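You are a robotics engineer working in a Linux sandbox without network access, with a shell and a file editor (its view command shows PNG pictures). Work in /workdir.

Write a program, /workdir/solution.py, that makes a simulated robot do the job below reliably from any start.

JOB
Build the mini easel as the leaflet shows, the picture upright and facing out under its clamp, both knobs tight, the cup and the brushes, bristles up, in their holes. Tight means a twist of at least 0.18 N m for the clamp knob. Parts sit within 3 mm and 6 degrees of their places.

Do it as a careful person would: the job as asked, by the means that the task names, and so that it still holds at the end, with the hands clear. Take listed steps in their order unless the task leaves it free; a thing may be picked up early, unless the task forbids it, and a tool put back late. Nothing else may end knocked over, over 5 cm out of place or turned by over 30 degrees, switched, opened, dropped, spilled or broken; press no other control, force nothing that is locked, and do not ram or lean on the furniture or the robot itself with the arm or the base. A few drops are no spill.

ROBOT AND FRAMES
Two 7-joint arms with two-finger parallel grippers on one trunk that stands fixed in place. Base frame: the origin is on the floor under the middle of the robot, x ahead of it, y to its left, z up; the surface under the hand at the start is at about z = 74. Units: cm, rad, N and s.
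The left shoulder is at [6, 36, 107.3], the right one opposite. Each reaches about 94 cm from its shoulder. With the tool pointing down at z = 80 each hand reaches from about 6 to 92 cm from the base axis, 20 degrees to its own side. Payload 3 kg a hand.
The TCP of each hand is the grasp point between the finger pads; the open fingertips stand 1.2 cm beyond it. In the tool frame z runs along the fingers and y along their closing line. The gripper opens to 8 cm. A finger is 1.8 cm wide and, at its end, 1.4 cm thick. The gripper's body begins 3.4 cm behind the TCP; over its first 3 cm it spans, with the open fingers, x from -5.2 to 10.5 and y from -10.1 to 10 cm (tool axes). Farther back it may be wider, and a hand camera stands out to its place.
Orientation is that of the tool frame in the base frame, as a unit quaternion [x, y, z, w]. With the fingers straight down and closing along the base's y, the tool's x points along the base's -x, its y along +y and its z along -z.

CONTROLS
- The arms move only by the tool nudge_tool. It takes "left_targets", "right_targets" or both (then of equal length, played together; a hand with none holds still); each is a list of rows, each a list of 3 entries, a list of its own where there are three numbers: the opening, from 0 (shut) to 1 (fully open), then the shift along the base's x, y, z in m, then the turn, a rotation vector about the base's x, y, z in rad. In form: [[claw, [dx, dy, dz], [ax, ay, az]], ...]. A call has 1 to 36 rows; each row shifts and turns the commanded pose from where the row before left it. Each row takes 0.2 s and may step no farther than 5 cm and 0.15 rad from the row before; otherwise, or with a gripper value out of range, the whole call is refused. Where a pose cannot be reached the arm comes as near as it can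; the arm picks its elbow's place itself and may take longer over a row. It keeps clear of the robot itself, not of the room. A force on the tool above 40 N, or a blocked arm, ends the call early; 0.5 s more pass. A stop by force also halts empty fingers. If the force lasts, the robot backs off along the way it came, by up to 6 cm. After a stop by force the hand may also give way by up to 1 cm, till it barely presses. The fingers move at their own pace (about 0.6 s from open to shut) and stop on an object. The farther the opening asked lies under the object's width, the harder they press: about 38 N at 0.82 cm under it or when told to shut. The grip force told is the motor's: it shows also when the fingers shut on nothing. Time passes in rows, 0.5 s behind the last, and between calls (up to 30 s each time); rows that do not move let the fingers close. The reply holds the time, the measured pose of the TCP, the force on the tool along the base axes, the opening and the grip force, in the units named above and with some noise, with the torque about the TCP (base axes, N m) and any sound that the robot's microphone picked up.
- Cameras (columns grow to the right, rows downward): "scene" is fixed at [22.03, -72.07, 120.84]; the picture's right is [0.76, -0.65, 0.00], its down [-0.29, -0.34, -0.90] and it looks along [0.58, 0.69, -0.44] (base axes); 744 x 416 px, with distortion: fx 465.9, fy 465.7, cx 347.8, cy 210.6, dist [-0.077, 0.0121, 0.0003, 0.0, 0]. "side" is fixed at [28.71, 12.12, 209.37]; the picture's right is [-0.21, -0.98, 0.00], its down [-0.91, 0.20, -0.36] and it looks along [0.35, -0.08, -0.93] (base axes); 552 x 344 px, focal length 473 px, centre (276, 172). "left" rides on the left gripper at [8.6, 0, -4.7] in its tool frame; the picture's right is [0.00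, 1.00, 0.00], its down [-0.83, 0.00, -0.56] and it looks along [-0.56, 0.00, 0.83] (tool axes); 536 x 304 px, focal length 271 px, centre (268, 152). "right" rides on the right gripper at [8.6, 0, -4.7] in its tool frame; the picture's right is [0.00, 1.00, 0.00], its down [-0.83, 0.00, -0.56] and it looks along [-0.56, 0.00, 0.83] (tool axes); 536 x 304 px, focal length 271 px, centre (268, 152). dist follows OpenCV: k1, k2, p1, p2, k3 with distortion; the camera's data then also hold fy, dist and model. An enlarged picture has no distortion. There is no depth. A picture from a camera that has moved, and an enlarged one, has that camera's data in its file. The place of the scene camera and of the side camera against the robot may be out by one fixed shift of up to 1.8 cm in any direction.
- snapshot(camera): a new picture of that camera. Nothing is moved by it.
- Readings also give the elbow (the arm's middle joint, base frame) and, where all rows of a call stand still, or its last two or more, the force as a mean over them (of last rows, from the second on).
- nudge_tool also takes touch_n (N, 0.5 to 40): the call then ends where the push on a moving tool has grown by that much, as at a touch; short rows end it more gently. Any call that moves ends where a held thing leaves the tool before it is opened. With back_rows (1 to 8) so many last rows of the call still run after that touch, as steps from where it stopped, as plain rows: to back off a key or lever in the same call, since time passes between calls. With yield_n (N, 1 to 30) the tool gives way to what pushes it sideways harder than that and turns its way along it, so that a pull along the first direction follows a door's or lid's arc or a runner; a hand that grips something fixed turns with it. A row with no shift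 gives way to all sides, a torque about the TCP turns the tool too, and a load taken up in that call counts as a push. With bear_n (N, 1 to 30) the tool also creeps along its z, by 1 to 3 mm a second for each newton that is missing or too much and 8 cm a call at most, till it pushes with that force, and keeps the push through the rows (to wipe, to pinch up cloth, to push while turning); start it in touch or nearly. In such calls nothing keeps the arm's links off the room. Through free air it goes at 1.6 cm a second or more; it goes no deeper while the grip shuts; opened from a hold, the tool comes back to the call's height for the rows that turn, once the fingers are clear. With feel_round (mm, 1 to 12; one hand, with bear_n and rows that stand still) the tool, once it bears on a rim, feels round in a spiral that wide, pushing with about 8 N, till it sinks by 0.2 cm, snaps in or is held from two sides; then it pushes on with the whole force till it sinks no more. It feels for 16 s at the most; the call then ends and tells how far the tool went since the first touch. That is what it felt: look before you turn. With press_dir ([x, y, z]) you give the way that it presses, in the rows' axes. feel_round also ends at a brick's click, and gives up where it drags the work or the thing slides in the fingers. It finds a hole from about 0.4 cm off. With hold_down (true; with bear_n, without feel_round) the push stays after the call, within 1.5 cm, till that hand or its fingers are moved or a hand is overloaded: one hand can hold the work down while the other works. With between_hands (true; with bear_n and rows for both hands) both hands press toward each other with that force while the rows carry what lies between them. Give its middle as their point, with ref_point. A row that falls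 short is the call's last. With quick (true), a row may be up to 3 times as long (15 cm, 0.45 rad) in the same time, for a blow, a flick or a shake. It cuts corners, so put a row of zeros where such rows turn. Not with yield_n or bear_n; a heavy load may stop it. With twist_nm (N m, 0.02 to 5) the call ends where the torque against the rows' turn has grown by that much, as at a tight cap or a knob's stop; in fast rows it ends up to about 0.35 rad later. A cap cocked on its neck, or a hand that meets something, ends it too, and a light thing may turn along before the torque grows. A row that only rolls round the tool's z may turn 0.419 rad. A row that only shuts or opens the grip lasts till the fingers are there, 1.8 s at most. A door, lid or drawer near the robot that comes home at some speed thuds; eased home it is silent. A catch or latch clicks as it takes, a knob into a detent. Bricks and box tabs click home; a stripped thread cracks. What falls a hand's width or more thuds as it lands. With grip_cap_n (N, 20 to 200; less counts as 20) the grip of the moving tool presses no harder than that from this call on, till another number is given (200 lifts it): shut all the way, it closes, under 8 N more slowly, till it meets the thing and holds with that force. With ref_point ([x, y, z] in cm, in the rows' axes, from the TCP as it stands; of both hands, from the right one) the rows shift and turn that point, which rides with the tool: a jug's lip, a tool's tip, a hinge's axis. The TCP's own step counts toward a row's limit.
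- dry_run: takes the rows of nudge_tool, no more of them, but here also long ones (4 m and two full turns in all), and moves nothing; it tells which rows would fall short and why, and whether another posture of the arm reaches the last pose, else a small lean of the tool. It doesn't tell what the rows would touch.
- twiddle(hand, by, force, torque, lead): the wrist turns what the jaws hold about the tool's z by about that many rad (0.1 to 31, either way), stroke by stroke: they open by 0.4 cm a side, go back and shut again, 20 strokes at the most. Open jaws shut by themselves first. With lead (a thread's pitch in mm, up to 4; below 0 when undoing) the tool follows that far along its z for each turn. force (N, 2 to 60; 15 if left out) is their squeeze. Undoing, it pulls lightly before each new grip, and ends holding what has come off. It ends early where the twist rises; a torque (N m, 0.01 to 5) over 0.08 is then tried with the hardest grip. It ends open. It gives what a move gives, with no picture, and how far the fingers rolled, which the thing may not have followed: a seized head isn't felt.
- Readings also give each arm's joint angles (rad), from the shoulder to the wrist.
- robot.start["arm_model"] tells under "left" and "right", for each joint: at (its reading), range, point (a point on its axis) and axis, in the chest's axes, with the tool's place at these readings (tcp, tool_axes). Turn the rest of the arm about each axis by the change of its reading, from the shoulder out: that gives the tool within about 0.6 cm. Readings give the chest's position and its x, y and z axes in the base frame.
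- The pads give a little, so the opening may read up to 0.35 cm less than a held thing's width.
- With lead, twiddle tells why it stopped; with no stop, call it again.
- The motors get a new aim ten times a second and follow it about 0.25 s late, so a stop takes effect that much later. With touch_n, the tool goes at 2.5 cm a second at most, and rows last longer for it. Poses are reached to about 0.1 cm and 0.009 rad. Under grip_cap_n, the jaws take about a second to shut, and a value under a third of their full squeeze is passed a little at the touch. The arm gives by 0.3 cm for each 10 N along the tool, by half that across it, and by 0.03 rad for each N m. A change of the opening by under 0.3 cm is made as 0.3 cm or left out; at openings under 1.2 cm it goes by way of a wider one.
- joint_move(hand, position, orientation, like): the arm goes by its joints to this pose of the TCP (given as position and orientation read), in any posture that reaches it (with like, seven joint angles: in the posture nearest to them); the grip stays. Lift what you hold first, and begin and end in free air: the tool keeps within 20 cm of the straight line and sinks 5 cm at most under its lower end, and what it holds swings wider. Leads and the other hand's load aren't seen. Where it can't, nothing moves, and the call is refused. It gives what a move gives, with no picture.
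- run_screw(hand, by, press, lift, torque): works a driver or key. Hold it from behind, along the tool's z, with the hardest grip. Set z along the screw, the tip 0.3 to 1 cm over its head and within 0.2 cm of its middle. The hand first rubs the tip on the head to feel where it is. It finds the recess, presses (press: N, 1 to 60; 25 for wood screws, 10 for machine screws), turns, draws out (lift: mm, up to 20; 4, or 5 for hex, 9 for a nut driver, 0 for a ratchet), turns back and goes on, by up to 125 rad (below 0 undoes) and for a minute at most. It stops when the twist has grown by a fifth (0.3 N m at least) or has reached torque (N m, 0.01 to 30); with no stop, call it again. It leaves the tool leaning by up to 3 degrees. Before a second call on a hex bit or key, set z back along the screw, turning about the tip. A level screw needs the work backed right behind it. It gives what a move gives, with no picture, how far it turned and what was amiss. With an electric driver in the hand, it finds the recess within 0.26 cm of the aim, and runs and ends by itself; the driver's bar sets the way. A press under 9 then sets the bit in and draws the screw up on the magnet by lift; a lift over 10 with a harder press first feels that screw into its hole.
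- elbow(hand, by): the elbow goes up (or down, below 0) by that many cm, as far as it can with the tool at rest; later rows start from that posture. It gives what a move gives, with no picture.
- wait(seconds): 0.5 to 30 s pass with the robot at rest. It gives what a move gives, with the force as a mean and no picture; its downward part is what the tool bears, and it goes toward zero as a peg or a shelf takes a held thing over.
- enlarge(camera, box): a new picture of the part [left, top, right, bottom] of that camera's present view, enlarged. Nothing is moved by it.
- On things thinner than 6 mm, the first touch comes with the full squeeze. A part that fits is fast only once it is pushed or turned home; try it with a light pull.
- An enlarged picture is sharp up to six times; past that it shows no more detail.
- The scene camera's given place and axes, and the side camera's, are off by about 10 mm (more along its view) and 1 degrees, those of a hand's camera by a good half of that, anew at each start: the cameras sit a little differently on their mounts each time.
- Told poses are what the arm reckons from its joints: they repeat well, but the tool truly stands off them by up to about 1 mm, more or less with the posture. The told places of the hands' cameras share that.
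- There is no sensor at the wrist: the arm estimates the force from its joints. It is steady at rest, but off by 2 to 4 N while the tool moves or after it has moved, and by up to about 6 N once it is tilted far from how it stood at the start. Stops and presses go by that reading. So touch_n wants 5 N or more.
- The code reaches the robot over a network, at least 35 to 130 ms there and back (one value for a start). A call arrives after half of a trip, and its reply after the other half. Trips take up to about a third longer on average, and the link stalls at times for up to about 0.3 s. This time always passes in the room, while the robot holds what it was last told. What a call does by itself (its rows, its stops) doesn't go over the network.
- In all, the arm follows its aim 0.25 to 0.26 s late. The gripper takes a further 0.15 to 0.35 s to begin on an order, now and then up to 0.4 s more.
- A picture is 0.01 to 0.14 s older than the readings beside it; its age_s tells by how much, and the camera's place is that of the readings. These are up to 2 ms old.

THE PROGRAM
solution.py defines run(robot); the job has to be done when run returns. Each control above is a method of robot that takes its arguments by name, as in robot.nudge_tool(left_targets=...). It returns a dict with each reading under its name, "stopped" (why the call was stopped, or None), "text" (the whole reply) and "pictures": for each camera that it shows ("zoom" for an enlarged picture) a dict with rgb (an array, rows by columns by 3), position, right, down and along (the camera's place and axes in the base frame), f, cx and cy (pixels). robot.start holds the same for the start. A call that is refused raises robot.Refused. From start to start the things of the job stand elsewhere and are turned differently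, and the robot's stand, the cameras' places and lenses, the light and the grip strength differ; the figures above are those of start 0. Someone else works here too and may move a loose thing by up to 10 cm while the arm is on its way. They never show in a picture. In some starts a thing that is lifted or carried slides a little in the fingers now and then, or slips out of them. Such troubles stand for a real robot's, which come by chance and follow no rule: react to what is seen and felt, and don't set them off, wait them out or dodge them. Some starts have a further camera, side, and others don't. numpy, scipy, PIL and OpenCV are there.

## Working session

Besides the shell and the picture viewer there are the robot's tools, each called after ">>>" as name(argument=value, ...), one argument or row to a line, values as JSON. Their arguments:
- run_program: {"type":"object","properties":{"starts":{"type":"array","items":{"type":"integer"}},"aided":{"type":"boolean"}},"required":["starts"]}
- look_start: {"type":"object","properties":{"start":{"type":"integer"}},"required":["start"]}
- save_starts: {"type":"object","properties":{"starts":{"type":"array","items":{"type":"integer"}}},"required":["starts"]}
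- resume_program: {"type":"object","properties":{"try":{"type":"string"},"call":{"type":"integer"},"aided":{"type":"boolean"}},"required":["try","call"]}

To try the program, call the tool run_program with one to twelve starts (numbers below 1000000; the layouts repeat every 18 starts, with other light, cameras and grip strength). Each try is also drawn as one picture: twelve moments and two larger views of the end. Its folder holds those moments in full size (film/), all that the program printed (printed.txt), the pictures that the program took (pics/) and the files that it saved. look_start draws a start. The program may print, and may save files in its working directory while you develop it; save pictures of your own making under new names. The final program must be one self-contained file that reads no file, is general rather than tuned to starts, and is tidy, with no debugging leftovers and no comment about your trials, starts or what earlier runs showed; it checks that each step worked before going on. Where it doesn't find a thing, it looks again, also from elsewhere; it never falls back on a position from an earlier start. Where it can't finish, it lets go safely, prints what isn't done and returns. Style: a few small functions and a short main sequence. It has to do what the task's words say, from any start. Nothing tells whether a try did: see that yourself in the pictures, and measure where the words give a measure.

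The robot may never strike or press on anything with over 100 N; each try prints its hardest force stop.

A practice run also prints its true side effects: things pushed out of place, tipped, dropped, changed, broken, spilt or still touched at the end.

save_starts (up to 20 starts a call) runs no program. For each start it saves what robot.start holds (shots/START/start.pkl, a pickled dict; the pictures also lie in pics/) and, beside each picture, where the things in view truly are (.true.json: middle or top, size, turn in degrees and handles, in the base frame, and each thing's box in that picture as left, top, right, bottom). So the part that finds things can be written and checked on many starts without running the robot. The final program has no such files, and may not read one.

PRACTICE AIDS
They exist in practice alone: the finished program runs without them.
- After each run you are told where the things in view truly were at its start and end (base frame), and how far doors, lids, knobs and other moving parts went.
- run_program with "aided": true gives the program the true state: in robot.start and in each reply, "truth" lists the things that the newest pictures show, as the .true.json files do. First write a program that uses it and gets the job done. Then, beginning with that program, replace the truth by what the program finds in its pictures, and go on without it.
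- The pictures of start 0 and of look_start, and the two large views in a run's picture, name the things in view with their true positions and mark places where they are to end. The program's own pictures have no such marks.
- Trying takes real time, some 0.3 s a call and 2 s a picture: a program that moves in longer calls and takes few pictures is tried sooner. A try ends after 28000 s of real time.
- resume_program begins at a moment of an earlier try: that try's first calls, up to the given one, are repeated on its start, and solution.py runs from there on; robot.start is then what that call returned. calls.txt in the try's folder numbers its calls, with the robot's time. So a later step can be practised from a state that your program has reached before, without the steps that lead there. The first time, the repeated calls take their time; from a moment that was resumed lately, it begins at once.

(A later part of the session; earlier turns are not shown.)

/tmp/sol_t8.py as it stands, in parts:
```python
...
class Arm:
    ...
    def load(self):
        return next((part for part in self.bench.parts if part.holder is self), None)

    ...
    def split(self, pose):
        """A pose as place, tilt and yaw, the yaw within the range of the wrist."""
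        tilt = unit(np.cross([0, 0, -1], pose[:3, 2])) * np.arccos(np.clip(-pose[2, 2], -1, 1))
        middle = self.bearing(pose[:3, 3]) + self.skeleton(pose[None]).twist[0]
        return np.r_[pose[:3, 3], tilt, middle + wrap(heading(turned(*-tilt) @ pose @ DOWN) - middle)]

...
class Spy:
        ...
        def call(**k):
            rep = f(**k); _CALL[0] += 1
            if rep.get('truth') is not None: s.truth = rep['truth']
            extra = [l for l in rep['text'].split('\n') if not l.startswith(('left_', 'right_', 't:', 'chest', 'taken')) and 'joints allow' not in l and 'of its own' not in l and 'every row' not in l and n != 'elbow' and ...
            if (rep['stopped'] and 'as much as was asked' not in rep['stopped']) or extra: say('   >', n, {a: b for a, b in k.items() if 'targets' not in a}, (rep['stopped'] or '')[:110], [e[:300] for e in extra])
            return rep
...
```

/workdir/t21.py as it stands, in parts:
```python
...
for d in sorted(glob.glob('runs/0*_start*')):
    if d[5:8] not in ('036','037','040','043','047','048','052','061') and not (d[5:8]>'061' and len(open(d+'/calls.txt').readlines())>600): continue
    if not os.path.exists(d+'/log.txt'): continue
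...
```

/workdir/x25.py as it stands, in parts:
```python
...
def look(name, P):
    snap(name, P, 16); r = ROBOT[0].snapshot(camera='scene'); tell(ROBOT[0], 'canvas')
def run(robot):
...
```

```bash
cd /workdir && ls runs/070_start161/pics | grep png | awk -F_ '$1>=725 && $1<=930' | tr '\n' ' '; ls *.py | tr '\n' ' '; cat x10.py; sed -n 120,200p dev.py
```

```text
731_zoom.png 736_zoom.png 743_zoom.png 744_zoom.png 749_zoom.png 750_zoom.png 751_zoom.png 754_zoom.png 755_zoom.png 756_zoom.png 768_zoom.png 773_zoom.png 780_zoom.png 781_zoom.png 785_zoom.png 786_zoom.png 787_zoom.png 790_zoom.png 791_zoom.png 792_zoom.png 805_zoom.png 813_zoom.png 820_zoom.png 821_zoom.png 825_zoom.png 826_zoom.png 827_zoom.png 830_zoom.png 831_zoom.png 832_zoom.png 833_zoom.png 842_zoom.png 846_zoom.png 858_zoom.png 861_zoom.png 873_zoom.png 876_zoom.png 888_zoom.png 891_zoom.png 903_zoom.png 906_zoom.png 919_zoom.png 922_zoom.png dev.py e1.py e2.py e3.py e4.py e5.py e6.py e7.py ed.py final_v1.py final_v2.py geo1.py geo2.py geo3.py geo4.py lib0.py mont.py off.py p_pinch.py showlog.py solution.py t1.py t10.py t11.py t12.py t13.py t14.py t15.py t16.py t17.py t18.py t19.py t2.py t20.py t21.py t22.py t23.py t24.py t25.py t3.py t4.py t5.py t6.py t7.py t8.py t9.py vis0.py x0.py x1.py x10.py x11.py x12.py x13.py x14.py x15.py x16.py x17.py x18.py x19.py x2.py x20.py x21.py x22.py x23.py x24.py x25.py x3.py x4.py x5.py x6.py x7.py x8.py run = traced(run)
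_VIEWS = []
hook('views_around', None, lambda r, *a: _VIEWS.__setitem__(slice(None), r))
def inspected(r, b, part, guesses):
    say('INSPECT', len(guesses), 'guesses', len(_VIEWS), 'views', apply(guesses[0], part.shape.middle), '->', state(part), near_truth(part), 'fits', *sorted(_FITS[-5:])[:-3:-1]); _FITS.clear()
    save(b, 'i%d' % _CALL[0], False, part=part, views=_VIEWS, guesses=guesses)
    if _VIEWS: cv2.imwrite(f'i{_CALL[0]:04d}_{part.kind}.jpg', np.vstack([overlay(v, [(part.shape, guesses[0] if part.offset is NOWHERE else part.pose)], outlines(b.others(part)), 1) for v in _VIEWS[:3]]), [1, 85])
hook('inspect', None, inspected)
_LAST = []
def _fail_fast(*a):
    say('PRINT', *a)
    if _LAST[-1:] == [a] and ('no hand' in a[0] or 'cannot be found' in a[0]): raise RuntimeError(a[0])
    _LAST.append(a)
```

```bash
cd /workdir && cat > pm.py <<'E'
"""pm.py run first last [cols] [w] : montage of the program's pictures between two calls"""
import sys, os, cv2, numpy as np
d, a, b = sys.argv[1], int(sys.argv[2]), int(sys.argv[3]); cols = int(sys.argv[4]) if len(sys.argv) > 4 else 4; w = int(sys.argv[5]) if len(sys.argv) > 5 else 400
calls = [l.split() for l in open(d + '/calls.txt')]
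pc = [int(c[0]) for c in calls if c[3] in ('enlarge', 'snapshot')]
files = sorted((f for f in os.listdir(d + '/pics') if f.endswith('png') and not f.startswith('000_')), key=lambda f: int(f.split('_')[0]))
print(len(pc), len(files))
ims = []
for c, f in zip(pc, files):
    if a <= c <= b:
        im = cv2.imread(f'{d}/pics/{f}'); im = cv2.resize(im, (w, w * 304 // 536), interpolation=cv2.INTER_AREA)
        cv2.putText(im, f'{c} {f[:-4]}', (3, 14), 0, 0.5, (0, 255, 255), 1); ims.append(im)
while len(ims) % cols: ims.append(ims[0] * 0)
cv2.imwrite('/tmp/m.jpg', np.vstack([np.hstack(ims[i:i + cols]) for i in range(0, len(ims), cols)]), [1, 85])
E
python3 pm.py runs/070_start161 755 927 5 320; ls runs/070_start161/pics | grep -v zoom | grep png | head -30 | tr '\n' ' '
```

```text
822 822
000_left.png 000_right.png 000_scene.png 000_side.png 011_left.png 015_left.png 020_left.png 025_left.png 029_left.png 034_left.png 042_right.png 047_right.png 052_right.png 057_right.png 061_right.png 066_right.png 1003_right.png 1007_right.png 1011_right.png 1015_right.png 1019_right.png 1246_right.png 1249_right.png 1253_right.png 1257_right.png 1262_right.png 1266_right.png 1273_left.png 1277_left.png 1281_left.png 
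```

View /tmp/m.jpg

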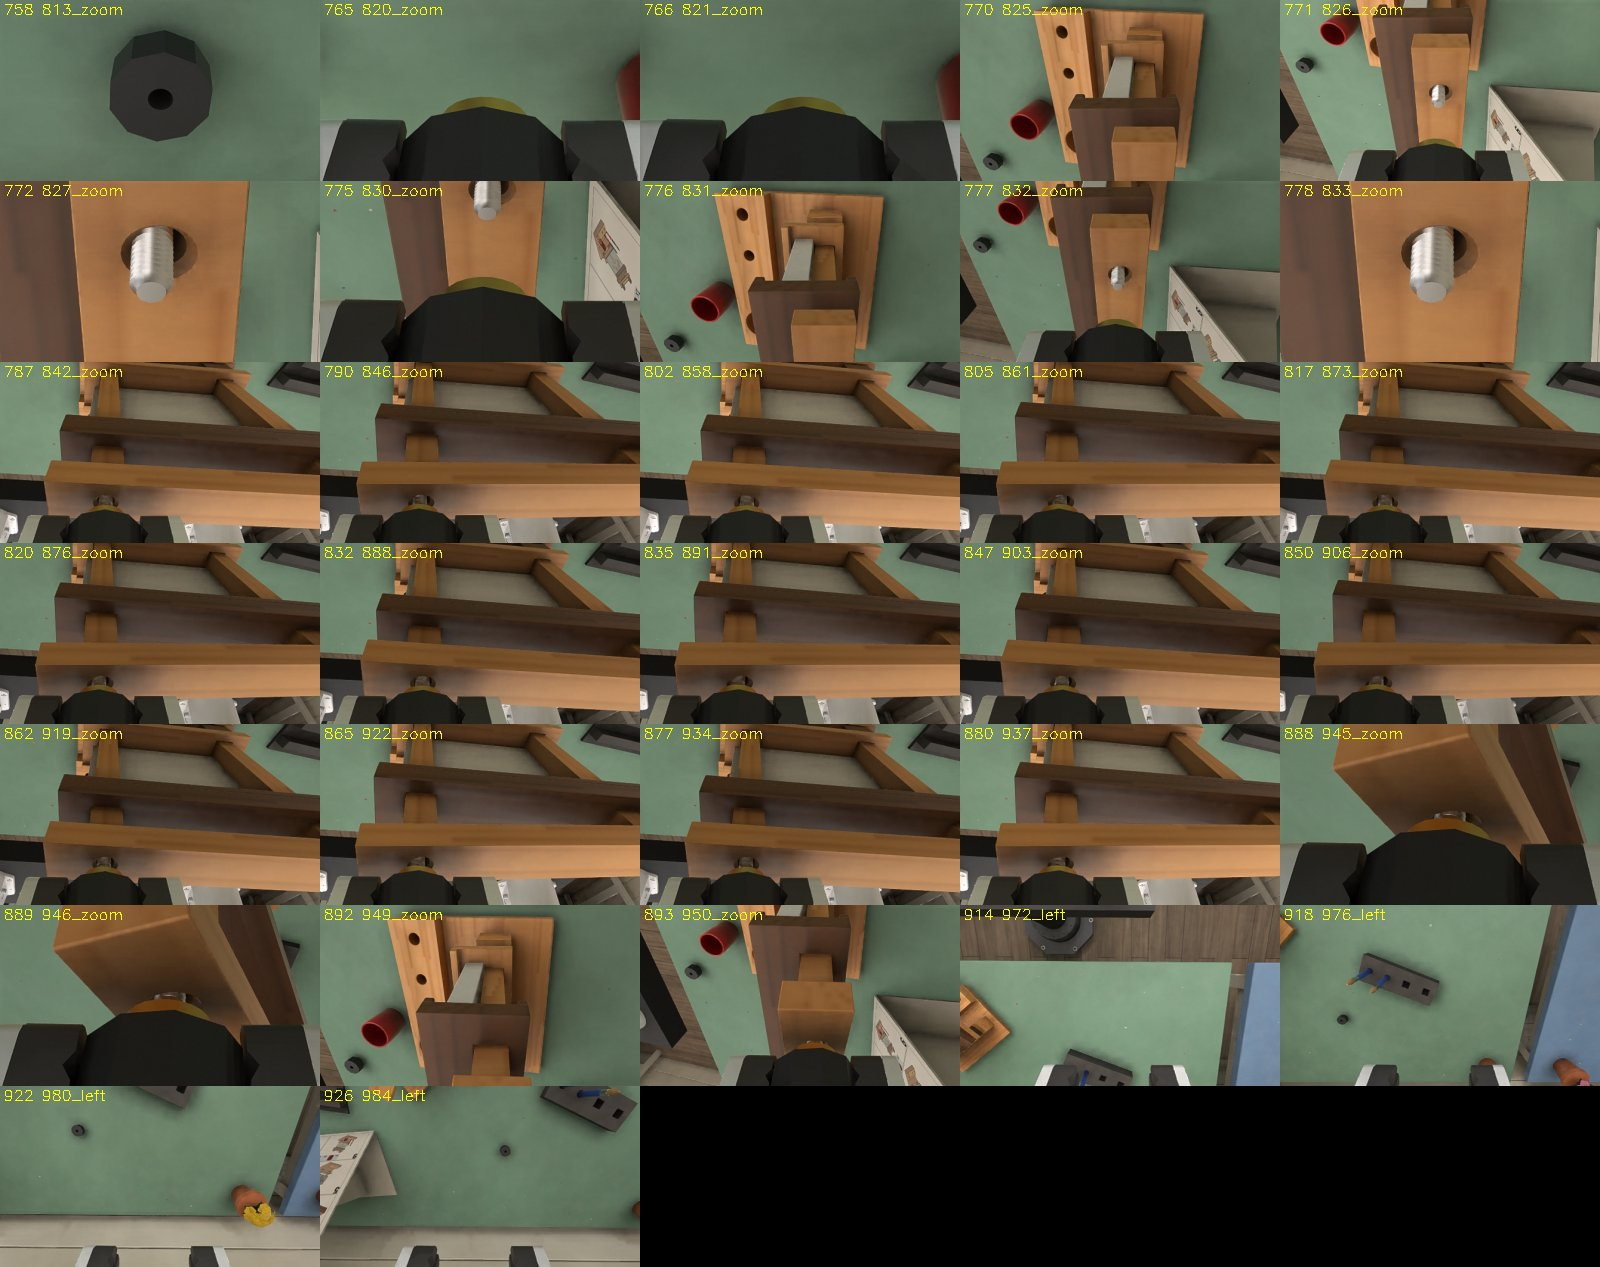

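```bash
cd /workdir && cat runs/070_start161/pics/842_zoom.json; echo; python3 - <<'E'
import json,cv2,numpy as np
d='runs/070_start161/pics/'
for n in (842,846,858,861,873,876,888,891,903,906,919,922,934,937):
    j=json.load(open(d+f'{n}_zoom.json')); print(n,np.round(j['position'],2),np.round(j['along'],3),round(j['f']),round(j['cx']),round(j['cy']))
ims=[cv2.imread(d+f'{n}_zoom.png') for n in (842,846,858,861,934,937)]
cv2.imwrite('/tmp/m.jpg',np.vstack([np.hstack(ims[i:i+2]) for i in (0,2,4)]),[1,90])
E
```

```text
{"position": [74.3, 2.85, 102.45], "right": [0.0827, -0.9966, -0.0112], "down": [-0.7127, -0.0669, 0.6984], "along": [-0.6966, -0.0498, -0.7157], "f": 350.5, "cx": 189.2, "cy": 107.3, "age_s": 0.113}
842 [ 74.3    2.85 102.45] [-0.697 -0.05  -0.716] 350 189 107
846 [ 74.45   2.83 103.31] [-0.696 -0.051 -0.716] 360 180 102
858 [ 74.33   2.76 102.44] [-0.7   -0.05  -0.712] 348 191 108
861 [ 74.5    2.71 103.37] [-0.7   -0.049 -0.713] 360 179 102
873 [ 74.47   2.75 102.39] [-0.701 -0.05  -0.711] 351 189 107
876 [ 74.68   2.71 103.38] [-0.701 -0.049 -0.712] 362 178 101
888 [ 74.63   2.9  102.37] [-0.703 -0.054 -0.709] 356 184 104
891 [ 74.84   2.84 103.36] [-0.702 -0.052 -0.71 ] 363 177 100
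903 [ 74.62   3.02 102.46] [-0.697 -0.054 -0.715] 357 183 104
906 [ 74.82   3.03 103.48] [-0.697 -0.052 -0.715] 366 174 99
919 [ 74.53   3.01 102.48] [-0.698 -0.052 -0.714] 353 186 106
922 [ 74.76   3.   103.41] [-0.699 -0.052 -0.713] 364 176 100
934 [ 74.44   2.88 102.48] [-0.7   -0.048 -0.713] 350 190 108
937 [ 74.67   2.95 103.4 ] [-0.7   -0.05  -0.712] 363 177 100
```

View /tmp/m.jpg

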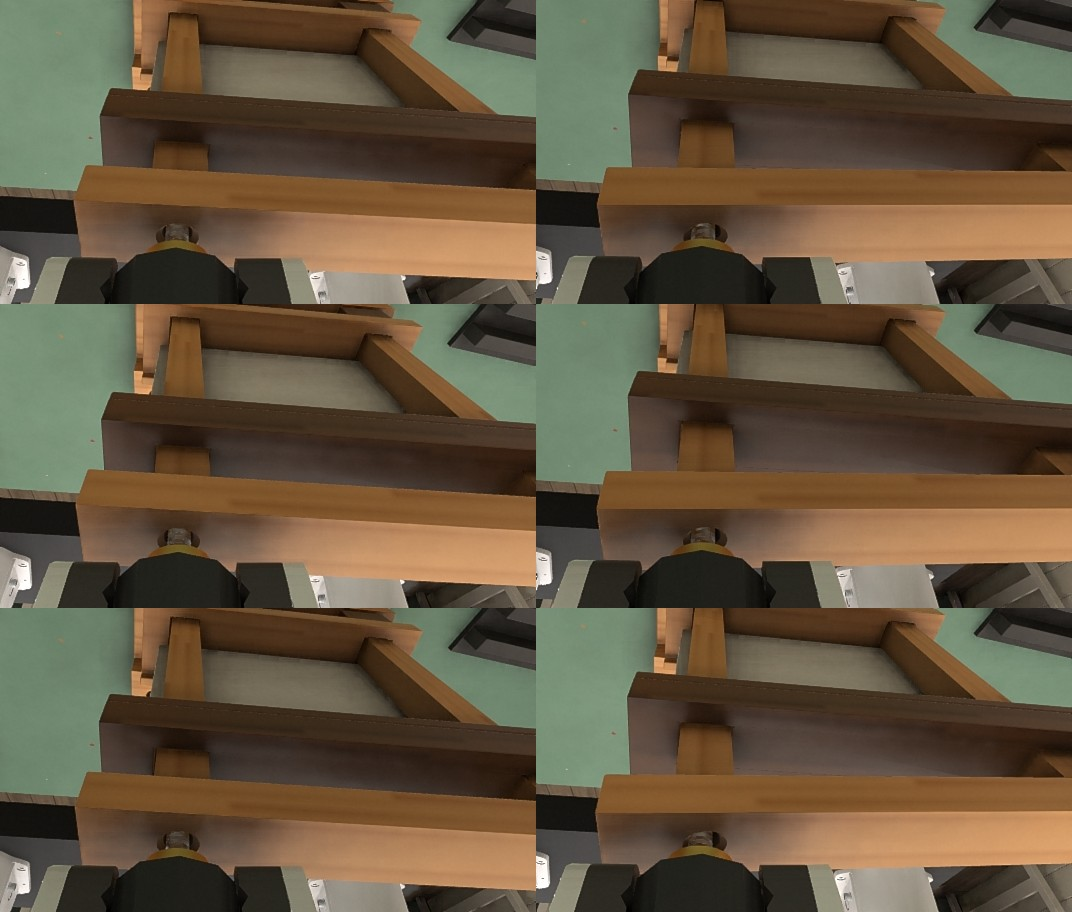

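```bash
cd /workdir; grep -c "THREADED True" runs/*/log.txt | awk -F: '{s+=$2} END{print "true",s}'; grep "THREADED False" runs/*/log.txt | cut -c1-60 | head -40; grep -h -B2 "THREADED True" runs/06[19]*/log.txt | grep "fit#" | cut -c1-130 | awk 'NR%2==0' | head -50
```

```text
true 146
runs/040_start4/log.txt:[662]   THREADED False
runs/040_start4/log.txt:[677]   THREADED False
runs/040_start4/log.txt:[692]   THREADED False
runs/040_start4/log.txt:[707]   THREADED False
runs/040_start4/log.txt:[722]   THREADED False
runs/040_start4/log.txt:[737]   THREADED False
runs/040_start4/log.txt:[752]   THREADED False
runs/043_start2/log.txt:[809]   THREADED False
runs/043_start2/log.txt:[824]   THREADED False
runs/043_start2/log.txt:[839]   THREADED False
runs/043_start2/log.txt:[854]   THREADED False
runs/043_start2/log.txt:[869]   THREADED False
runs/043_start2/log.txt:[884]   THREADED False
runs/043_start2/log.txt:[899]   THREADED False
runs/048_start56/log.txt:[699]   THREADED False
runs/052_start103/log.txt:[951]   THREADED False
runs/052_start103/log.txt:[966]   THREADED False
runs/052_start103/log.txt:[981]   THREADED False
runs/052_start103/log.txt:[996]   THREADED False
runs/052_start103/log.txt:[1011]   THREADED False
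runs/052_start103/log.txt:[1026]   THREADED False
runs/052_start103/log.txt:[1041]   THREADED False
runs/052_start103/log.txt:[1072]   THREADED False
runs/052_start103/log.txt:[1087]   THREADED False
runs/061_start122/log.txt:[872]   THREADED False
runs/061_start122/log.txt:[887]   THREADED False
runs/061_start122/log.txt:[902]   THREADED False
runs/061_start122/log.txt:[917]   THREADED False
runs/061_start122/log.txt:[932]   THREADED False
runs/061_start122/log.txt:[947]   THREADED False
runs/061_start122/log.txt:[962]   THREADED False
runs/061_start122/log.txt:[994]   THREADED False
runs/061_start122/log.txt:[1009]   THREADED False
runs/061_start122/log.txt:[1024]   THREADED False
runs/061_start122/log.txt:[1039]   THREADED False
runs/061_start122/log.txt:[1054]   THREADED False
runs/061_start122/log.txt:[1069]   THREADED False
runs/061_start122/log.txt:[1084]   THREADED False
runs/069_start143/log.txt:[824]   THREADED False
[638]   fit#80 rail  0.25/-6 0.18/-11 0.28/-3 0.78/49 moved [-0.03 -0.02  0.57 -2.39 -1.8  -1.52] at [64.74 -8.08 96.6 ]
[686]   fit#92 rail  0.48/17 0.89/49 moved [-0.01 -0.    0.74  0.   -0.01 -0.03] at [64.78 -8.17 96.75]
[563]   fit#81 rail  0.19/-13 0.16/-15 0.89/62 0.93/63 moved [-0.05 -0.08  0.41 -0.79 -2.21  1.03] at [64.91 -3.73 96.5 ]
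[614]   fit#93 rail  0.27/-3 0.90/53 moved [ 0.01 -0.05  0.7   0.05  0.09  0.06] at [65.02 -3.76 96.64]
[944]   fit#87 rail  0.43/11 0.90/39 moved [0.06 0.07 0.85 0.11 0.61 0.09] at [60.88 13.84 96.88]
[992]   fit#99 rail  0.10/-20 0.99/60 moved [-0.02  0.01  0.79  0.6   0.03  0.07] at [60.74 13.94 96.87]
[571]   fit#82 rail  0.32/1 0.97/44 moved [0.04 0.04 0.73 0.05 0.62 0.07] at [60.72 13.84 96.73]
[619]   fit#94 rail  0.09/-21 0.96/57 moved [-0.01  0.02  0.63 -0.18 -0.05 -0.08] at [60.82 14.   96.69]
[897]   fit#87 rail  0.18/-12 0.33/3 0.26/-4 0.92/57 moved [0.02 0.08 0.57 0.09 2.34 1.56] at [64.59 -0.07 96.52]
[948]   fit#99 rail  0.08/-24 0.79/45 moved [ 0.01 -0.06  0.75 -0.98 -0.18  0.15] at [64.6  -0.02 96.85]
[542]   fit#80 rail  0.22/-9 0.19/-12 0.23/-8 0.94/63 moved [-0.   -0.01  0.43 -0.46 -2.45  1.27] at [64.77 -3.87 96.5 ]
[593]   fit#92 rail  0.12/-18 0.95/58 moved [0.04 0.   0.6  0.86 0.22 0.06] at [64.82 -3.87 96.63]
[781]   fit#89 rail  0.42/10 0.93/40 moved [ 0.04 -0.02  0.85  0.03  0.44  0.11] at [56.86 13.66 96.96]
[832]   fit#101 rail  0.14/-17 0.92/57 moved [-0.02  0.05  0.73 -0.09 -0.1  -0.03] at [56.95 13.96 96.8 ]
[1221]   fit#109 rail  0.21/-11 0.33/3 0.29/-2 0.93/63 moved [0.01 0.06 0.46 0.47 2.19 1.23] at [64.69  4.1  96.46]
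[1272]   fit#121 rail  0.93/58 0.92/57 moved [ 0.05  0.03  0.24 -0.82 -0.25  0.03] at [64.68  4.11 96.24]
[674]   fit#81 rail  0.21/-9 0.34/3 0.22/-9 0.88/49 moved [0.02 0.2  0.53 0.7  2.02 1.74] at [64.8   3.84 96.5 ]
[725]   fit#93 rail  0.12/-19 0.88/53 moved [-0.06  0.07  0.62  1.04 -0.16  0.11] at [64.93  3.96 96.75]
[528]   fit#78 rail  0.16/-15 0.31/1 0.22/-9 0.94/62 moved [-0.01 -0.11  0.51 -0.87 -2.52  1.39] at [64.76 -4.   96.61]
[579]   fit#90 rail  0.37/6 0.75/36 moved [-0.01  0.01  0.73  0.08 -0.25  0.05] at [64.7  -4.01 96.7 ]
[543]   fit#80 rail  0.31/1 0.90/37 moved [-0.06 -0.06  0.81 -0.1  -0.71  0.11] at [65.02  4.07 96.82]
[594]   fit#92 rail  0.11/-21 0.93/60 moved [0.04 0.02 0.62 0.82 0.04 0.06] at [64.92  4.19 96.71]
[1114]   fit#140 rail  0.20/-11 0.19/-11 0.31/1 0.92/57 moved [ 0.   -0.    0.44 -0.57 -2.41  1.16] at [64.74 -4.04 96.54]
[1165]   fit#152 rail  0.92/59 0.93/57 moved [-0.02 -0.13  0.42 -1.46 -0.05  0.06] at [64.91 -4.15 96.45]
[580]   fit#86 rail  0.34/3 0.89/39 moved [ 0.05 -0.03  0.84 -0.08  0.2   0.13] at [56.7  13.96 96.81]
[631]   fit#98 rail  0.28/-2 0.81/43 moved [-0.03  0.05  0.9   0.36 -0.25  0.09] at [56.95 14.08 96.88]
[609]   fit#85 rail  0.20/-13 0.26/-5 0.86/62 0.88/64 moved [-0.03 -0.12  0.41 -0.48 -1.61  0.98] at [64.87 -4.15 96.43]
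[660]   fit#97 rail  0.12/-20 0.83/49 moved [-0.02  0.04  0.75  0.87  0.07  0.08] at [64.82 -4.19 96.75]
[648]   fit#80 rail  0.18/-15 0.30/0 0.91/62 0.95/66 moved [-0.06  0.14  0.39  0.39  1.94  1.27] at [64.75 -0.17 96.41]
[699]   fit#92 rail  0.16/-15 0.85/47 moved [-0.05 -0.05  0.64 -1.17 -0.12  0.16] at [64.88 -0.05 96.65]
[547]   fit#86 rail  0.21/-12 0.21/-11 0.28/-2 0.95/70 moved [-0.03  0.1   0.49 -0.24  2.07  1.61] at [64.71  4.1  96.54]
[598]   fit#98 rail  0.16/-16 0.81/48 moved [ 0.03  0.01  0.55  0.71 -0.35  0.29] at [64.8   3.97 96.6 ]
[838]   fit#86 rail  0.19/-12 0.27/-2 0.28/-2 0.93/57 moved [ 0.   -0.1   0.52 -0.51 -2.6   1.47] at [64.83 -4.05 96.6 ]
[889]   fit#98 rail  0.08/-25 0.95/62 moved [ 0.01  0.03  0.66  0.65 -0.05  0.01] at [64.78 -3.92 96.71]
[606]   fit#85 rail  0.24/-8 0.32/2 0.89/76 0.90/77 moved [ 0.01 -0.06  0.34 -0.34 -1.79  0.74] at [64.96 -0.03 96.35]
[657]   fit#97 rail  0.12/-18 0.85/47 moved [0.05 0.06 0.58 0.79 0.26 0.29] at [64.98  0.22 96.65]
[1232]   fit#85 rail  0.13/-19 0.17/-13 0.24/-7 0.93/62 moved [ 0.   -0.07  0.55 -0.69 -2.73  1.37] at [64.79 -4.02 96.62]
[1380]   fit#98 rail  0.08/-24 0.96/59 moved [0.05 0.02 0.6  0.48 0.08 0.08] at [64.79 -3.86 96.59]
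[581]   fit#83 rail  0.21/-11 0.19/-13 0.25/-6 0.93/68 moved [0.01 0.07 0.47 0.42 2.19 1.34] at [64.68  4.16 96.46]
[632]   fit#95 rail  0.09/-24 0.95/62 moved [-0.07 -0.    0.78 -1.09 -0.1   0.03] at [64.7   4.09 96.88]
[1152]   fit#83 rail  0.19/-13 0.36/6 0.87/56 0.90/58 moved [ 0.09 -0.04  0.34 -1.16 -1.81 -1.09] at [64.9  -7.81 96.37]
[1200]   fit#95 rail  0.33/3 0.85/46 moved [ 0.    0.03  0.78  0.15 -0.37  0.08] at [64.96 -8.05 96.85]
[698]   fit#83 rail  0.15/-15 0.20/-10 0.29/-1 0.96/59 moved [ 0.05 -0.07  0.39 -0.64 -2.35  1.05] at [64.88 -3.96 96.39]
[749]   fit#95 rail  0.08/-25 0.90/54 moved [0.05 0.01 0.77 0.67 0.12 0.1 ] at [64.76 -3.92 96.85]
[590]   fit#83 rail  0.40/8 0.87/36 moved [ 0.05  0.02  0.89 -0.03  0.32  0.09] at [60.82 13.78 96.91]
[638]   fit#95 rail  0.08/-24 0.83/51 moved [-0.01  0.01  0.64 -0.   -0.22 -0.15] at [60.69 13.89 96.75]
[666]   fit#82 rail  0.23/-5 0.87/36 moved [0.02 0.01 0.72 0.12 0.64 0.2 ] at [60.84 13.7  96.82]
[714]   fit#94 rail  0.11/-21 0.91/58 moved [-0.01  0.02  0.69  0.01  0.07  0.04] at [60.93 14.   96.8 ]
```

View /workdir/runs/070_start153/film.png

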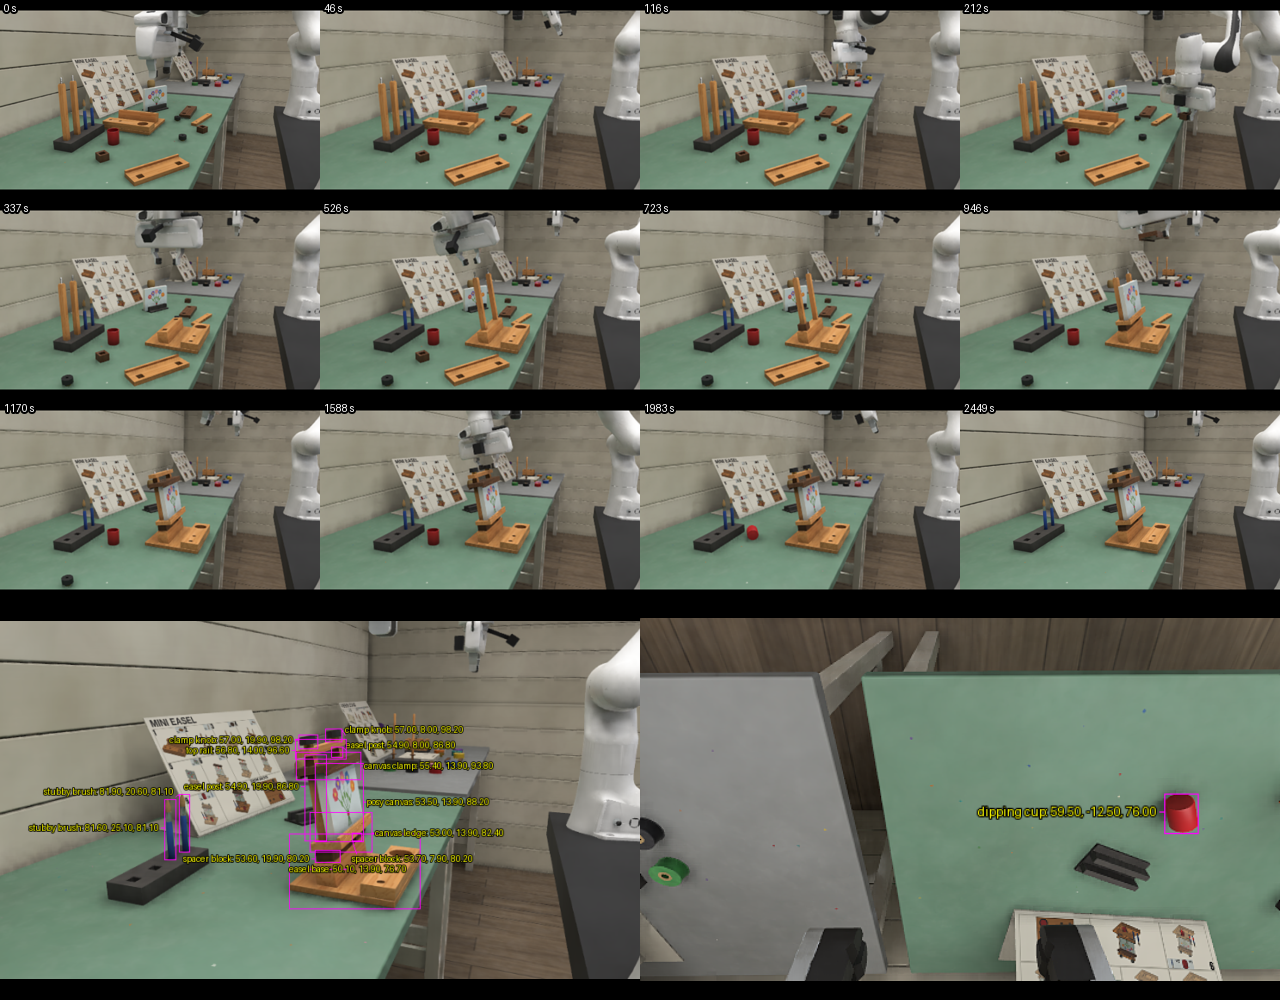

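```bash
cd /workdir && awk '$2>1600' runs/070_start153/calls.txt | awk '{printf "%s:%s ", $1,substr($4,1,2)} END{print ""}' | sed -E 's/[0-9]+:el //g; s/[0-9]+:wa //g' | cut -c1-3000; for d in 052_start103 061_start122 069_start143 048_start56; do echo == $d; grep -B6 "THREADED" runs/$d/log.txt | grep "fit#\|THREADED" | cut -c1-130 | sed -n 1,9p; done
```

```text
850:nu 852:nu 854:nu 856:en 857:nu 858:nu 859:nu 860:nu 862:nu 863:nu 866:nu 868:nu 871:nu 873:sn 875:nu 877:sn 879:nu 881:sn 883:nu 885:sn 887:nu 889:sn 891:nu 893:sn 895:nu 898:nu 900:sn 902:nu 904:sn 906:nu 908:sn 910:nu 912:sn 914:nu 916:sn 918:nu 920:sn 922:nu 925:nu 927:en 929:nu 931:en 933:nu 935:en 937:nu 939:en 941:nu 943:en 945:nu 947:en 948:nu 950:nu 952:en 953:nu 954:nu 955:nu 956:nu 958:nu 960:nu 963:nu 964:nu 967:nu 969:sn 971:nu 973:sn 975:nu 977:sn 979:nu 981:sn 983:nu 985:sn 987:nu 989:sn 991:nu 994:nu 996:sn 998:nu 1000:sn 1002:nu 1004:sn 1006:nu 1008:sn 1010:nu 1012:sn 1014:nu 1016:sn 1018:nu 1020:nu 1022:nu 1024:en 1025:nu 1026:nu 1027:nu 1028:nu 1030:nu 1032:nu 1035:nu 1036:nu 1039:nu 1041:sn 1043:nu 1045:sn 1047:nu 1049:sn 1051:nu 1053:sn 1055:nu 1057:sn 1059:nu 1061:sn 1063:nu 1066:nu 1068:sn 1070:nu 1072:sn 1074:nu 1076:sn 1078:nu 1080:sn 1082:nu 1084:sn 1086:nu 1088:sn 1090:nu 1092:nu 1094:nu 1096:en 1097:nu 1098:nu 1099:nu 1100:nu 1102:nu 1104:nu 1107:nu 1108:nu 1111:nu 1113:sn 1115:nu 1117:sn 1119:nu 1121:sn 1123:nu 1125:sn 1127:nu 1129:sn 1131:nu 1133:sn 1135:nu 1138:nu 1140:sn 1142:nu 1144:sn 1146:nu 1148:sn 1150:nu 1152:sn 1154:nu 1156:sn 1158:nu 1160:sn 1162:nu 1164:nu 1166:nu 1168:en 1169:nu 1170:nu 1171:nu 1172:nu 1174:nu 1176:nu 1179:nu 1180:nu 1183:nu 1185:sn 1187:nu 1189:sn 1191:nu 1193:sn 1195:nu 1197:sn 1199:nu 1201:sn 1203:nu 1205:sn 1207:nu 1210:nu 1212:sn 1214:nu 1216:sn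 1218:nu 1220:sn 1222:nu 1224:sn 1226:nu 1228:sn 1230:nu 1232:sn 1234:nu 1236:nu 1238:nu 1240:en 1241:nu 1242:nu 1243:nu 1244:nu 1245:nu 1247:en 1248:en 1250:nu 1251:nu 1253:nu 1255:nu 1256:nu 1258:nu 1259:nu 1261:sn 1263:nu 1265:sn 1267:nu 1269:sn 1271:nu 1273:sn 1275:nu 1277:sn 1279:nu 1281:sn 1283:nu 1286:nu 1288:sn 1290:nu 1292:sn 1294:nu 1296:sn 1298:nu 1300:sn 1302:nu 1304:sn 1306:nu 1308:sn 1310:nu 1313:nu 1315:en 1317:nu 1319:en 1321:nu 1323:en 1325:nu 1327:en 1329:nu 1331:en 1333:nu 1335:en 1336:nu 1338:nu 1340:en 1341:nu 1342:nu 1343:nu 1344:nu 1345:nu 1347:en 1348:en 1350:nu 1352:nu 1353:nu 1356:nu 1358:nu 1359:nu 1361:nu 
== 052_start103
[947]   fit#76 rail  0.95/57 moved [ 0.11 -0.25 -0.01  0.02  0.    0.57] at [64.83  4.22 96.29]
[950]   fit#77 rail  0.15/-15 0.15/-14 0.20/-10 0.20/-10 moved [ 0.  0. -0.  0. -0. -0.] at [64.83  4.22 96.29]
[951]   THREADED False
[962]   fit#78 rail  0.92/55 moved [-0.02 -0.17 -0.01  0.05  0.03 -1.03] at [65.    4.2  96.26]
[965]   fit#79 rail  0.14/-17 0.28/-2 0.23/-8 0.23/-7 moved [-0. -0.  0. -0. -0. -0.] at [65.    4.2  96.26]
[966]   THREADED False
[977]   fit#80 rail  0.60/28 0.61/29 moved [ 0.12 -0.03  0.   -0.02  0.01  0.17] at [65.03  4.33 96.25]
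[980]   fit#81 rail  0.11/-21 0.17/-13 0.18/-13 0.24/-7 moved [ 0.  0.  0.  0.  0. -0.] at [65.03  4.33 96.25]
[981]   THREADED False
== 061_start122
[868]   fit#96 rail  0.97/61 moved [ 0.02  0.02  0.01 -0.    0.   -0.03] at [64.53 -3.92 96.07]
[871]   fit#97 rail  0.19/-11 0.26/-3 0.27/-3 0.32/2 moved [ 0.  0. -0. -0.  0. -0.] at [64.53 -3.92 96.07]
[872]   THREADED False
[883]   fit#98 rail  0.97/60 moved [-0.06 -0.11  0.01  0.02  0.01 -0.43] at [64.63 -3.98 96.06]
[886]   fit#99 rail  0.13/-18 0.25/-4 0.27/-3 0.30/0 moved [ 0.  0.  0.  0. -0. -0.] at [64.63 -3.98 96.06]
[887]   THREADED False
[898]   fit#100 rail  0.95/59 moved [0.13 0.   0.01 0.02 0.01 0.03] at [64.63 -3.85 96.07]
[901]   fit#101 rail  0.97/72 0.45/12 moved [-0.02 -0.03  0.04 -0.07 -0.04  0.21] at [64.66 -3.88 96.11]
[902]   THREADED False
== 069_start143
[820]   fit#83 rail  0.97/59 moved [ 0.01 -0.05  0.01  0.    0.   -0.44] at [64.57 -3.96 96.12]
[823]   fit#84 rail  0.13/-17 0.23/-7 0.22/-9 0.28/-2 moved [-0. -0.  0. -0. -0. -0.] at [64.57 -3.96 96.12]
[824]   THREADED False
[835]   fit#85 rail  0.97/58 moved [-0.09 -0.07  0.01  0.02  0.01 -0.79] at [64.64 -4.05 96.11]
[838]   fit#86 rail  0.19/-12 0.27/-2 0.28/-2 0.93/57 moved [ 0.   -0.1   0.52 -0.51 -2.6   1.47] at [64.83 -4.05 96.6 ]
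[839]   THREADED True
[886]   fit#97 rail  0.88/55 moved [ 0.02 -0.05 -0.    0.06  0.01  0.21] at [64.69 -3.94 96.05]
[889]   fit#98 rail  0.08/-25 0.95/62 moved [ 0.01  0.03  0.66  0.65 -0.05  0.01] at [64.78 -3.92 96.71]
[890]   THREADED True
== 048_start56
[695]   fit#76 rail  0.94/75 moved [ 0.1   0.01  0.    0.07 -0.01  0.87] at [64.87  4.34 96.02]
[698]   fit#77 rail  0.20/-14 0.16/-18 0.30/-1 0.27/-4 moved [-0. -0.  0.  0. -0.  0.] at [64.87  4.34 96.02]
[699]   THREADED False
[710]   fit#78 rail  0.96/77 moved [ 0.12  0.    0.01  0.06 -0.03  0.35] at [64.87  4.22 96.03]
[713]   fit#79 rail  0.20/-14 0.22/-11 0.29/-1 0.84/64 moved [0.01 0.11 0.56 1.02 2.54 1.68] at [65.09  4.22 96.55]
[714]   THREADED True
[760]   fit#89 rail  0.93/61 moved [ 0.16 -0.07 -0.   -0.05 -0.01 -0.13] at [64.69  4.02 96.1 ]
[763]   fit#90 rail  0.85/52 0.85/51 moved [-0.02  0.04  0.49 -0.69 -0.04  0.16] at [64.82  4.05 96.58]
[764]   THREADED True
```

```bash
cd /workdir && python3 - <<'E'
import os,cv2,numpy as np,json
d='runs/070_start153'
calls=[l.split() for l in open(d+'/calls.txt')]
pc=[int(c[0]) for c in calls if c[3] in('enlarge','snapshot')]
files=sorted((f for f in os.listdir(d+'/pics') if f.endswith('png') and not f.startswith('000_')),key=lambda f:int(f.split('_')[0]))
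m=dict(zip(pc,files)); ims=[]
for c in (856,927,931,935,939,943,947,952,1024,1096,1168,1240,1247,1315,1319,1340,1347,1348):
    im=cv2.resize(cv2.imread(f'{d}/pics/{m[c]}'),(400,227)); cv2.putText(im,f'{c} {m[c]}',(3,14),0,.5,(0,255,255),1); ims.append(im)
    j=json.load(open(f'{d}/pics/{m[c][:-3]}json')); print(c,j['position'],np.round(j['along'],2),np.round(j['right'],2))
while len(ims)%4: ims.append(ims[0]*0)
cv2.imwrite('/tmp/m.jpg',np.vstack([np.hstack(ims[i:i+4]) for i in range(0,len(ims),4)]),[1,85])
E
```

```text
856 [79.94, 32.16, 88.63] [-0.68 -0.39 -0.62] [ 0.5  -0.87 -0.  ]
927 [72.58, 41.69, 106.85] [-0.02 -0.56 -0.83] [ 1.   -0.03 -0.  ]
931 [71.95, 24.42, 98.68] [-0.   -0.15 -0.99] [ 1.   -0.03  0.  ]
935 [80.25, 36.15, 101.93] [-0.28 -0.48 -0.83] [ 0.86 -0.5   0.  ]
939 [63.2, 15.45, 104.62] [ 0.32  0.21 -0.92] [-0.56  0.83  0.  ]
943 [63.87, 30.39, 95.39] [ 0.39 -0.41 -0.82] [ 0.72  0.69 -0.  ]
947 [53.73, 23.6, 105.27] [ 0.57 -0.06 -0.82] [0.1  0.99 0.  ]
952 [67.63, 23.37, 92.17] [ 0.34 -0.06 -0.94] [-0.22  0.97 -0.14]
1024 [67.15, 22.85, 92.33] [ 0.37 -0.03 -0.93] [-0.21  0.97 -0.12]
1096 [66.98, 25.65, 91.77] [ 0.38 -0.21 -0.9 ] [ 0.12  0.98 -0.18]
1168 [67.1, 25.73, 91.71] [ 0.38 -0.22 -0.9 ] [ 0.14  0.97 -0.18]
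1240 [67.71, 23.07, 92.18] [ 0.33 -0.06 -0.94] [-0.21  0.97 -0.14]
1247 [65.4, 9.38, 89.68] [ 0.33 -0.06 -0.94] [-0.22  0.97 -0.14]
1315 [40.36, -3.88, 94.2] [ 0.52 -0.21 -0.83] [0.38 0.92 0.  ]
1319 [46.63, -6.42, 112.17] [ 0.13 -0.06 -0.99] [ 0.38  0.93 -0.  ]
1340 [41.6, 0.13, 87.24] [ 0.6  -0.51 -0.61] [0.65 0.76 0.  ]
1347 [39.9, -9.64, 88.82] [ 0.6  -0.52 -0.61] [0.66 0.75 0.  ]
1348 [39.9, -9.64, 88.83] [ 0.6  -0.52 -0.61] [0.66 0.75 0.  ]
```

View /tmp/m.jpg

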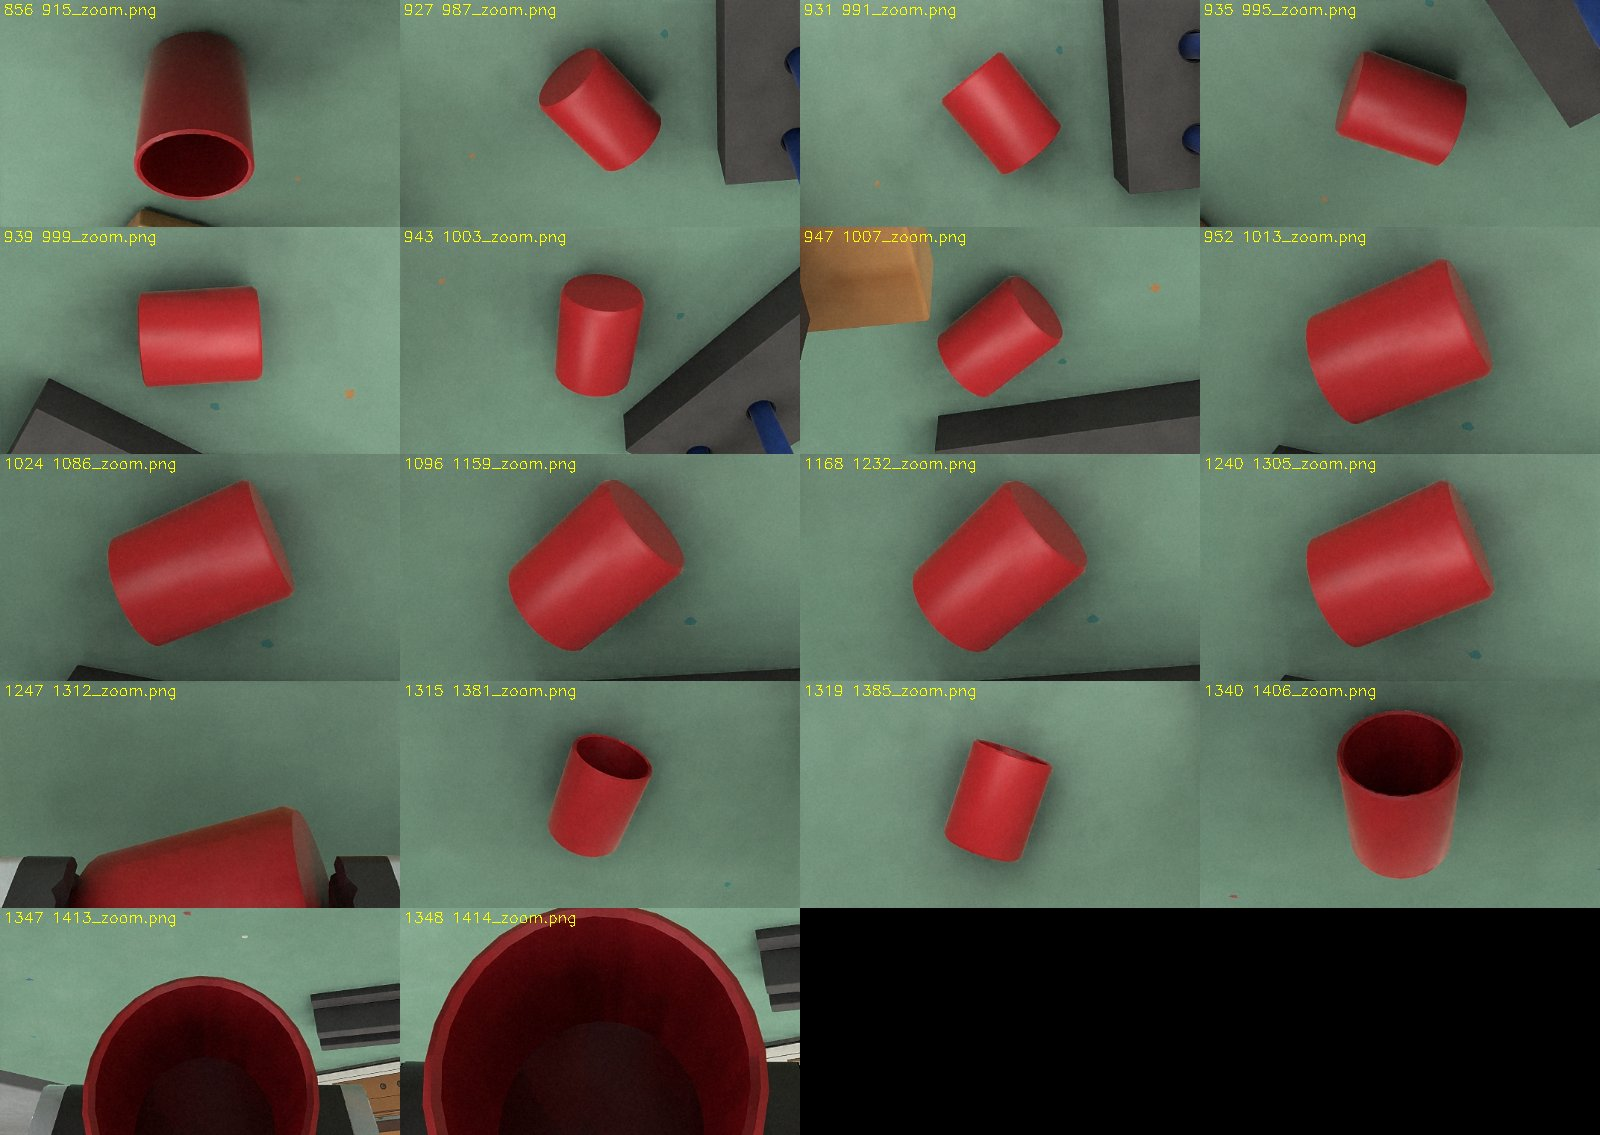

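```bash
cd /workdir; ls runs/070_start151/film; awk '{printf "%s:%s ", $1,substr($4,1,2)} END{print ""}' runs/070_start151/calls.txt | sed -E 's/[0-9]+:el //g; s/[0-9]+:wa //g; s/[0-9]+:nu //g; s/([0-9]+:sn )+/SURVEY /g' | cut -c1-2500; cat > pm2.py <<'E'
"""pm2.py run w cols call... : montage of chosen pictures"""
import os,sys,cv2,numpy as np,json
d=sys.argv[1]; w=int(sys.argv[2]); cols=int(sys.argv[3])
calls=[l.split() for l in open(d+'/calls.txt')]
pc=[int(c[0]) for c in calls if c[3] in('enlarge','snapshot')]
files=sorted((f for f in os.listdir(d+'/pics') if f.endswith('png') and not f.startswith('000_')),key=lambda f:int(f.split('_')[0]))
m=dict(zip(pc,files)); ims=[]
for c in map(int,sys.argv[4:]):
    im=cv2.resize(cv2.imread(f'{d}/pics/{m[c]}'),(w,w*304//536),interpolation=cv2.INTER_AREA); cv2.putText(im,f'{c} {m[c]}',(3,14),0,.5,(0,255,255),1); ims.append(im)
while len(ims)%cols: ims.append(ims[0]*0)
cv2.imwrite('/tmp/m.jpg',np.vstack([np.hstack(ims[i:i+cols]) for i in range(0,len(ims),cols)]),[1,85])
E
```

```text
00_0s.png
01_47s.png
02_147s.png
03_259s.png
04_410s.png
05_784s.png
06_966s.png
07_1324s.png
08_1633s.png
09_2010s.png
10_2794s.png
11_3073s.png
SURVEY 60:en 64:en 68:en 72:en 76:en 80:en 87:en 91:en 95:en 99:en 103:en 107:en 115:en 123:en 124:en 136:en 143:en 144:en 156:en 163:en 164:en 175:en 179:en 183:en 187:en 191:en 195:en 202:en 206:en 210:en 214:en 218:en 222:en 227:en 234:en 235:en 239:en 242:en 243:en 256:en 261:en SURVEY 332:en 336:en 340:en 344:en 348:en 352:en 359:en 363:en 367:en 371:en 375:en 379:en 387:en 394:en 395:en 399:en 402:en 403:en 415:en 420:en 427:en 428:en 432:en 433:en 436:en 437:en 438:en 450:en 458:en 465:en 466:en 471:en 472:en 475:en 476:en 477:en 489:en 497:en 504:en 505:en 509:en 510:en 511:en 514:en 515:en 516:en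 528:en 536:en 543:en 544:en 548:en 549:en 550:en 555:en 556:en 557:en 569:en 574:en 581:en 582:en 586:en 587:en SURVEY 660:en 664:en 668:en 672:en 676:en 680:en 684:en 688:en 692:en 696:en 700:en 704:en 709:en 716:en 717:en 721:en 722:en SURVEY 795:en 799:en 803:en 807:en 811:en 815:en 819:en 823:en 827:en 831:en 835:en 839:en 844:en 851:en 852:en 856:en 857:en SURVEY 930:en 934:en 938:en 942:en 946:en 950:en 954:en 958:en 962:en 966:en 970:en 974:en 979:en 986:en 987:en 991:en 992:en SURVEY 1065:en 1069:en 1073:en 1077:en 1081:en 1085:en 1089:en 1093:en 1097:en 1101:en 1105:en 1109:en 1114:en 1121:en 1122:en 1126:en 1127:en SURVEY 1200:en 1204:en 1208:en 1212:en 1216:en 1220:en 1224:en 1228:en 1232:en 1236:en 1240:en 1244:en 1249:en 1256:en 1257:en 1261:en 1262:en 1263:en 1266:en 1267:en 1268:en 1280:en 1289:en SURVEY 1361:en 1365:en 1369:en 1374:en 1378:en 1382:en 1389:en 1393:en 1397:en 1401:en 1405:en 1409:en 1414:en 1421:en 1422:en 1426:en 1427:en 1428:en 1431:en 1432:en 1433:en 1445:en 1453:en 1460:en 1461:en 1465:en 1466:en 1467:en 1470:en 1471:en 1472:en 1473:en 1482:en 1485:en 1487:tw 1488:tw 1489:tw 1495:en 1503:en 1510:en 1511:en 1516:en 1517:en 1518:en 1521:en 1522:en 1523:en 1524:en 1533:en 1536:en 1538:tw 1539:tw 1540:tw 1546:en 1551:en 1558:en 1559:en 1563:en 1566:en 1567:en 1579:en 1587:en 1594:en 1595:en 1599:en 1602:en 1603:en 1614:en 1619:en 1626:en 1627:en 1632:en 1635:en 1636:en 1648:en 
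```

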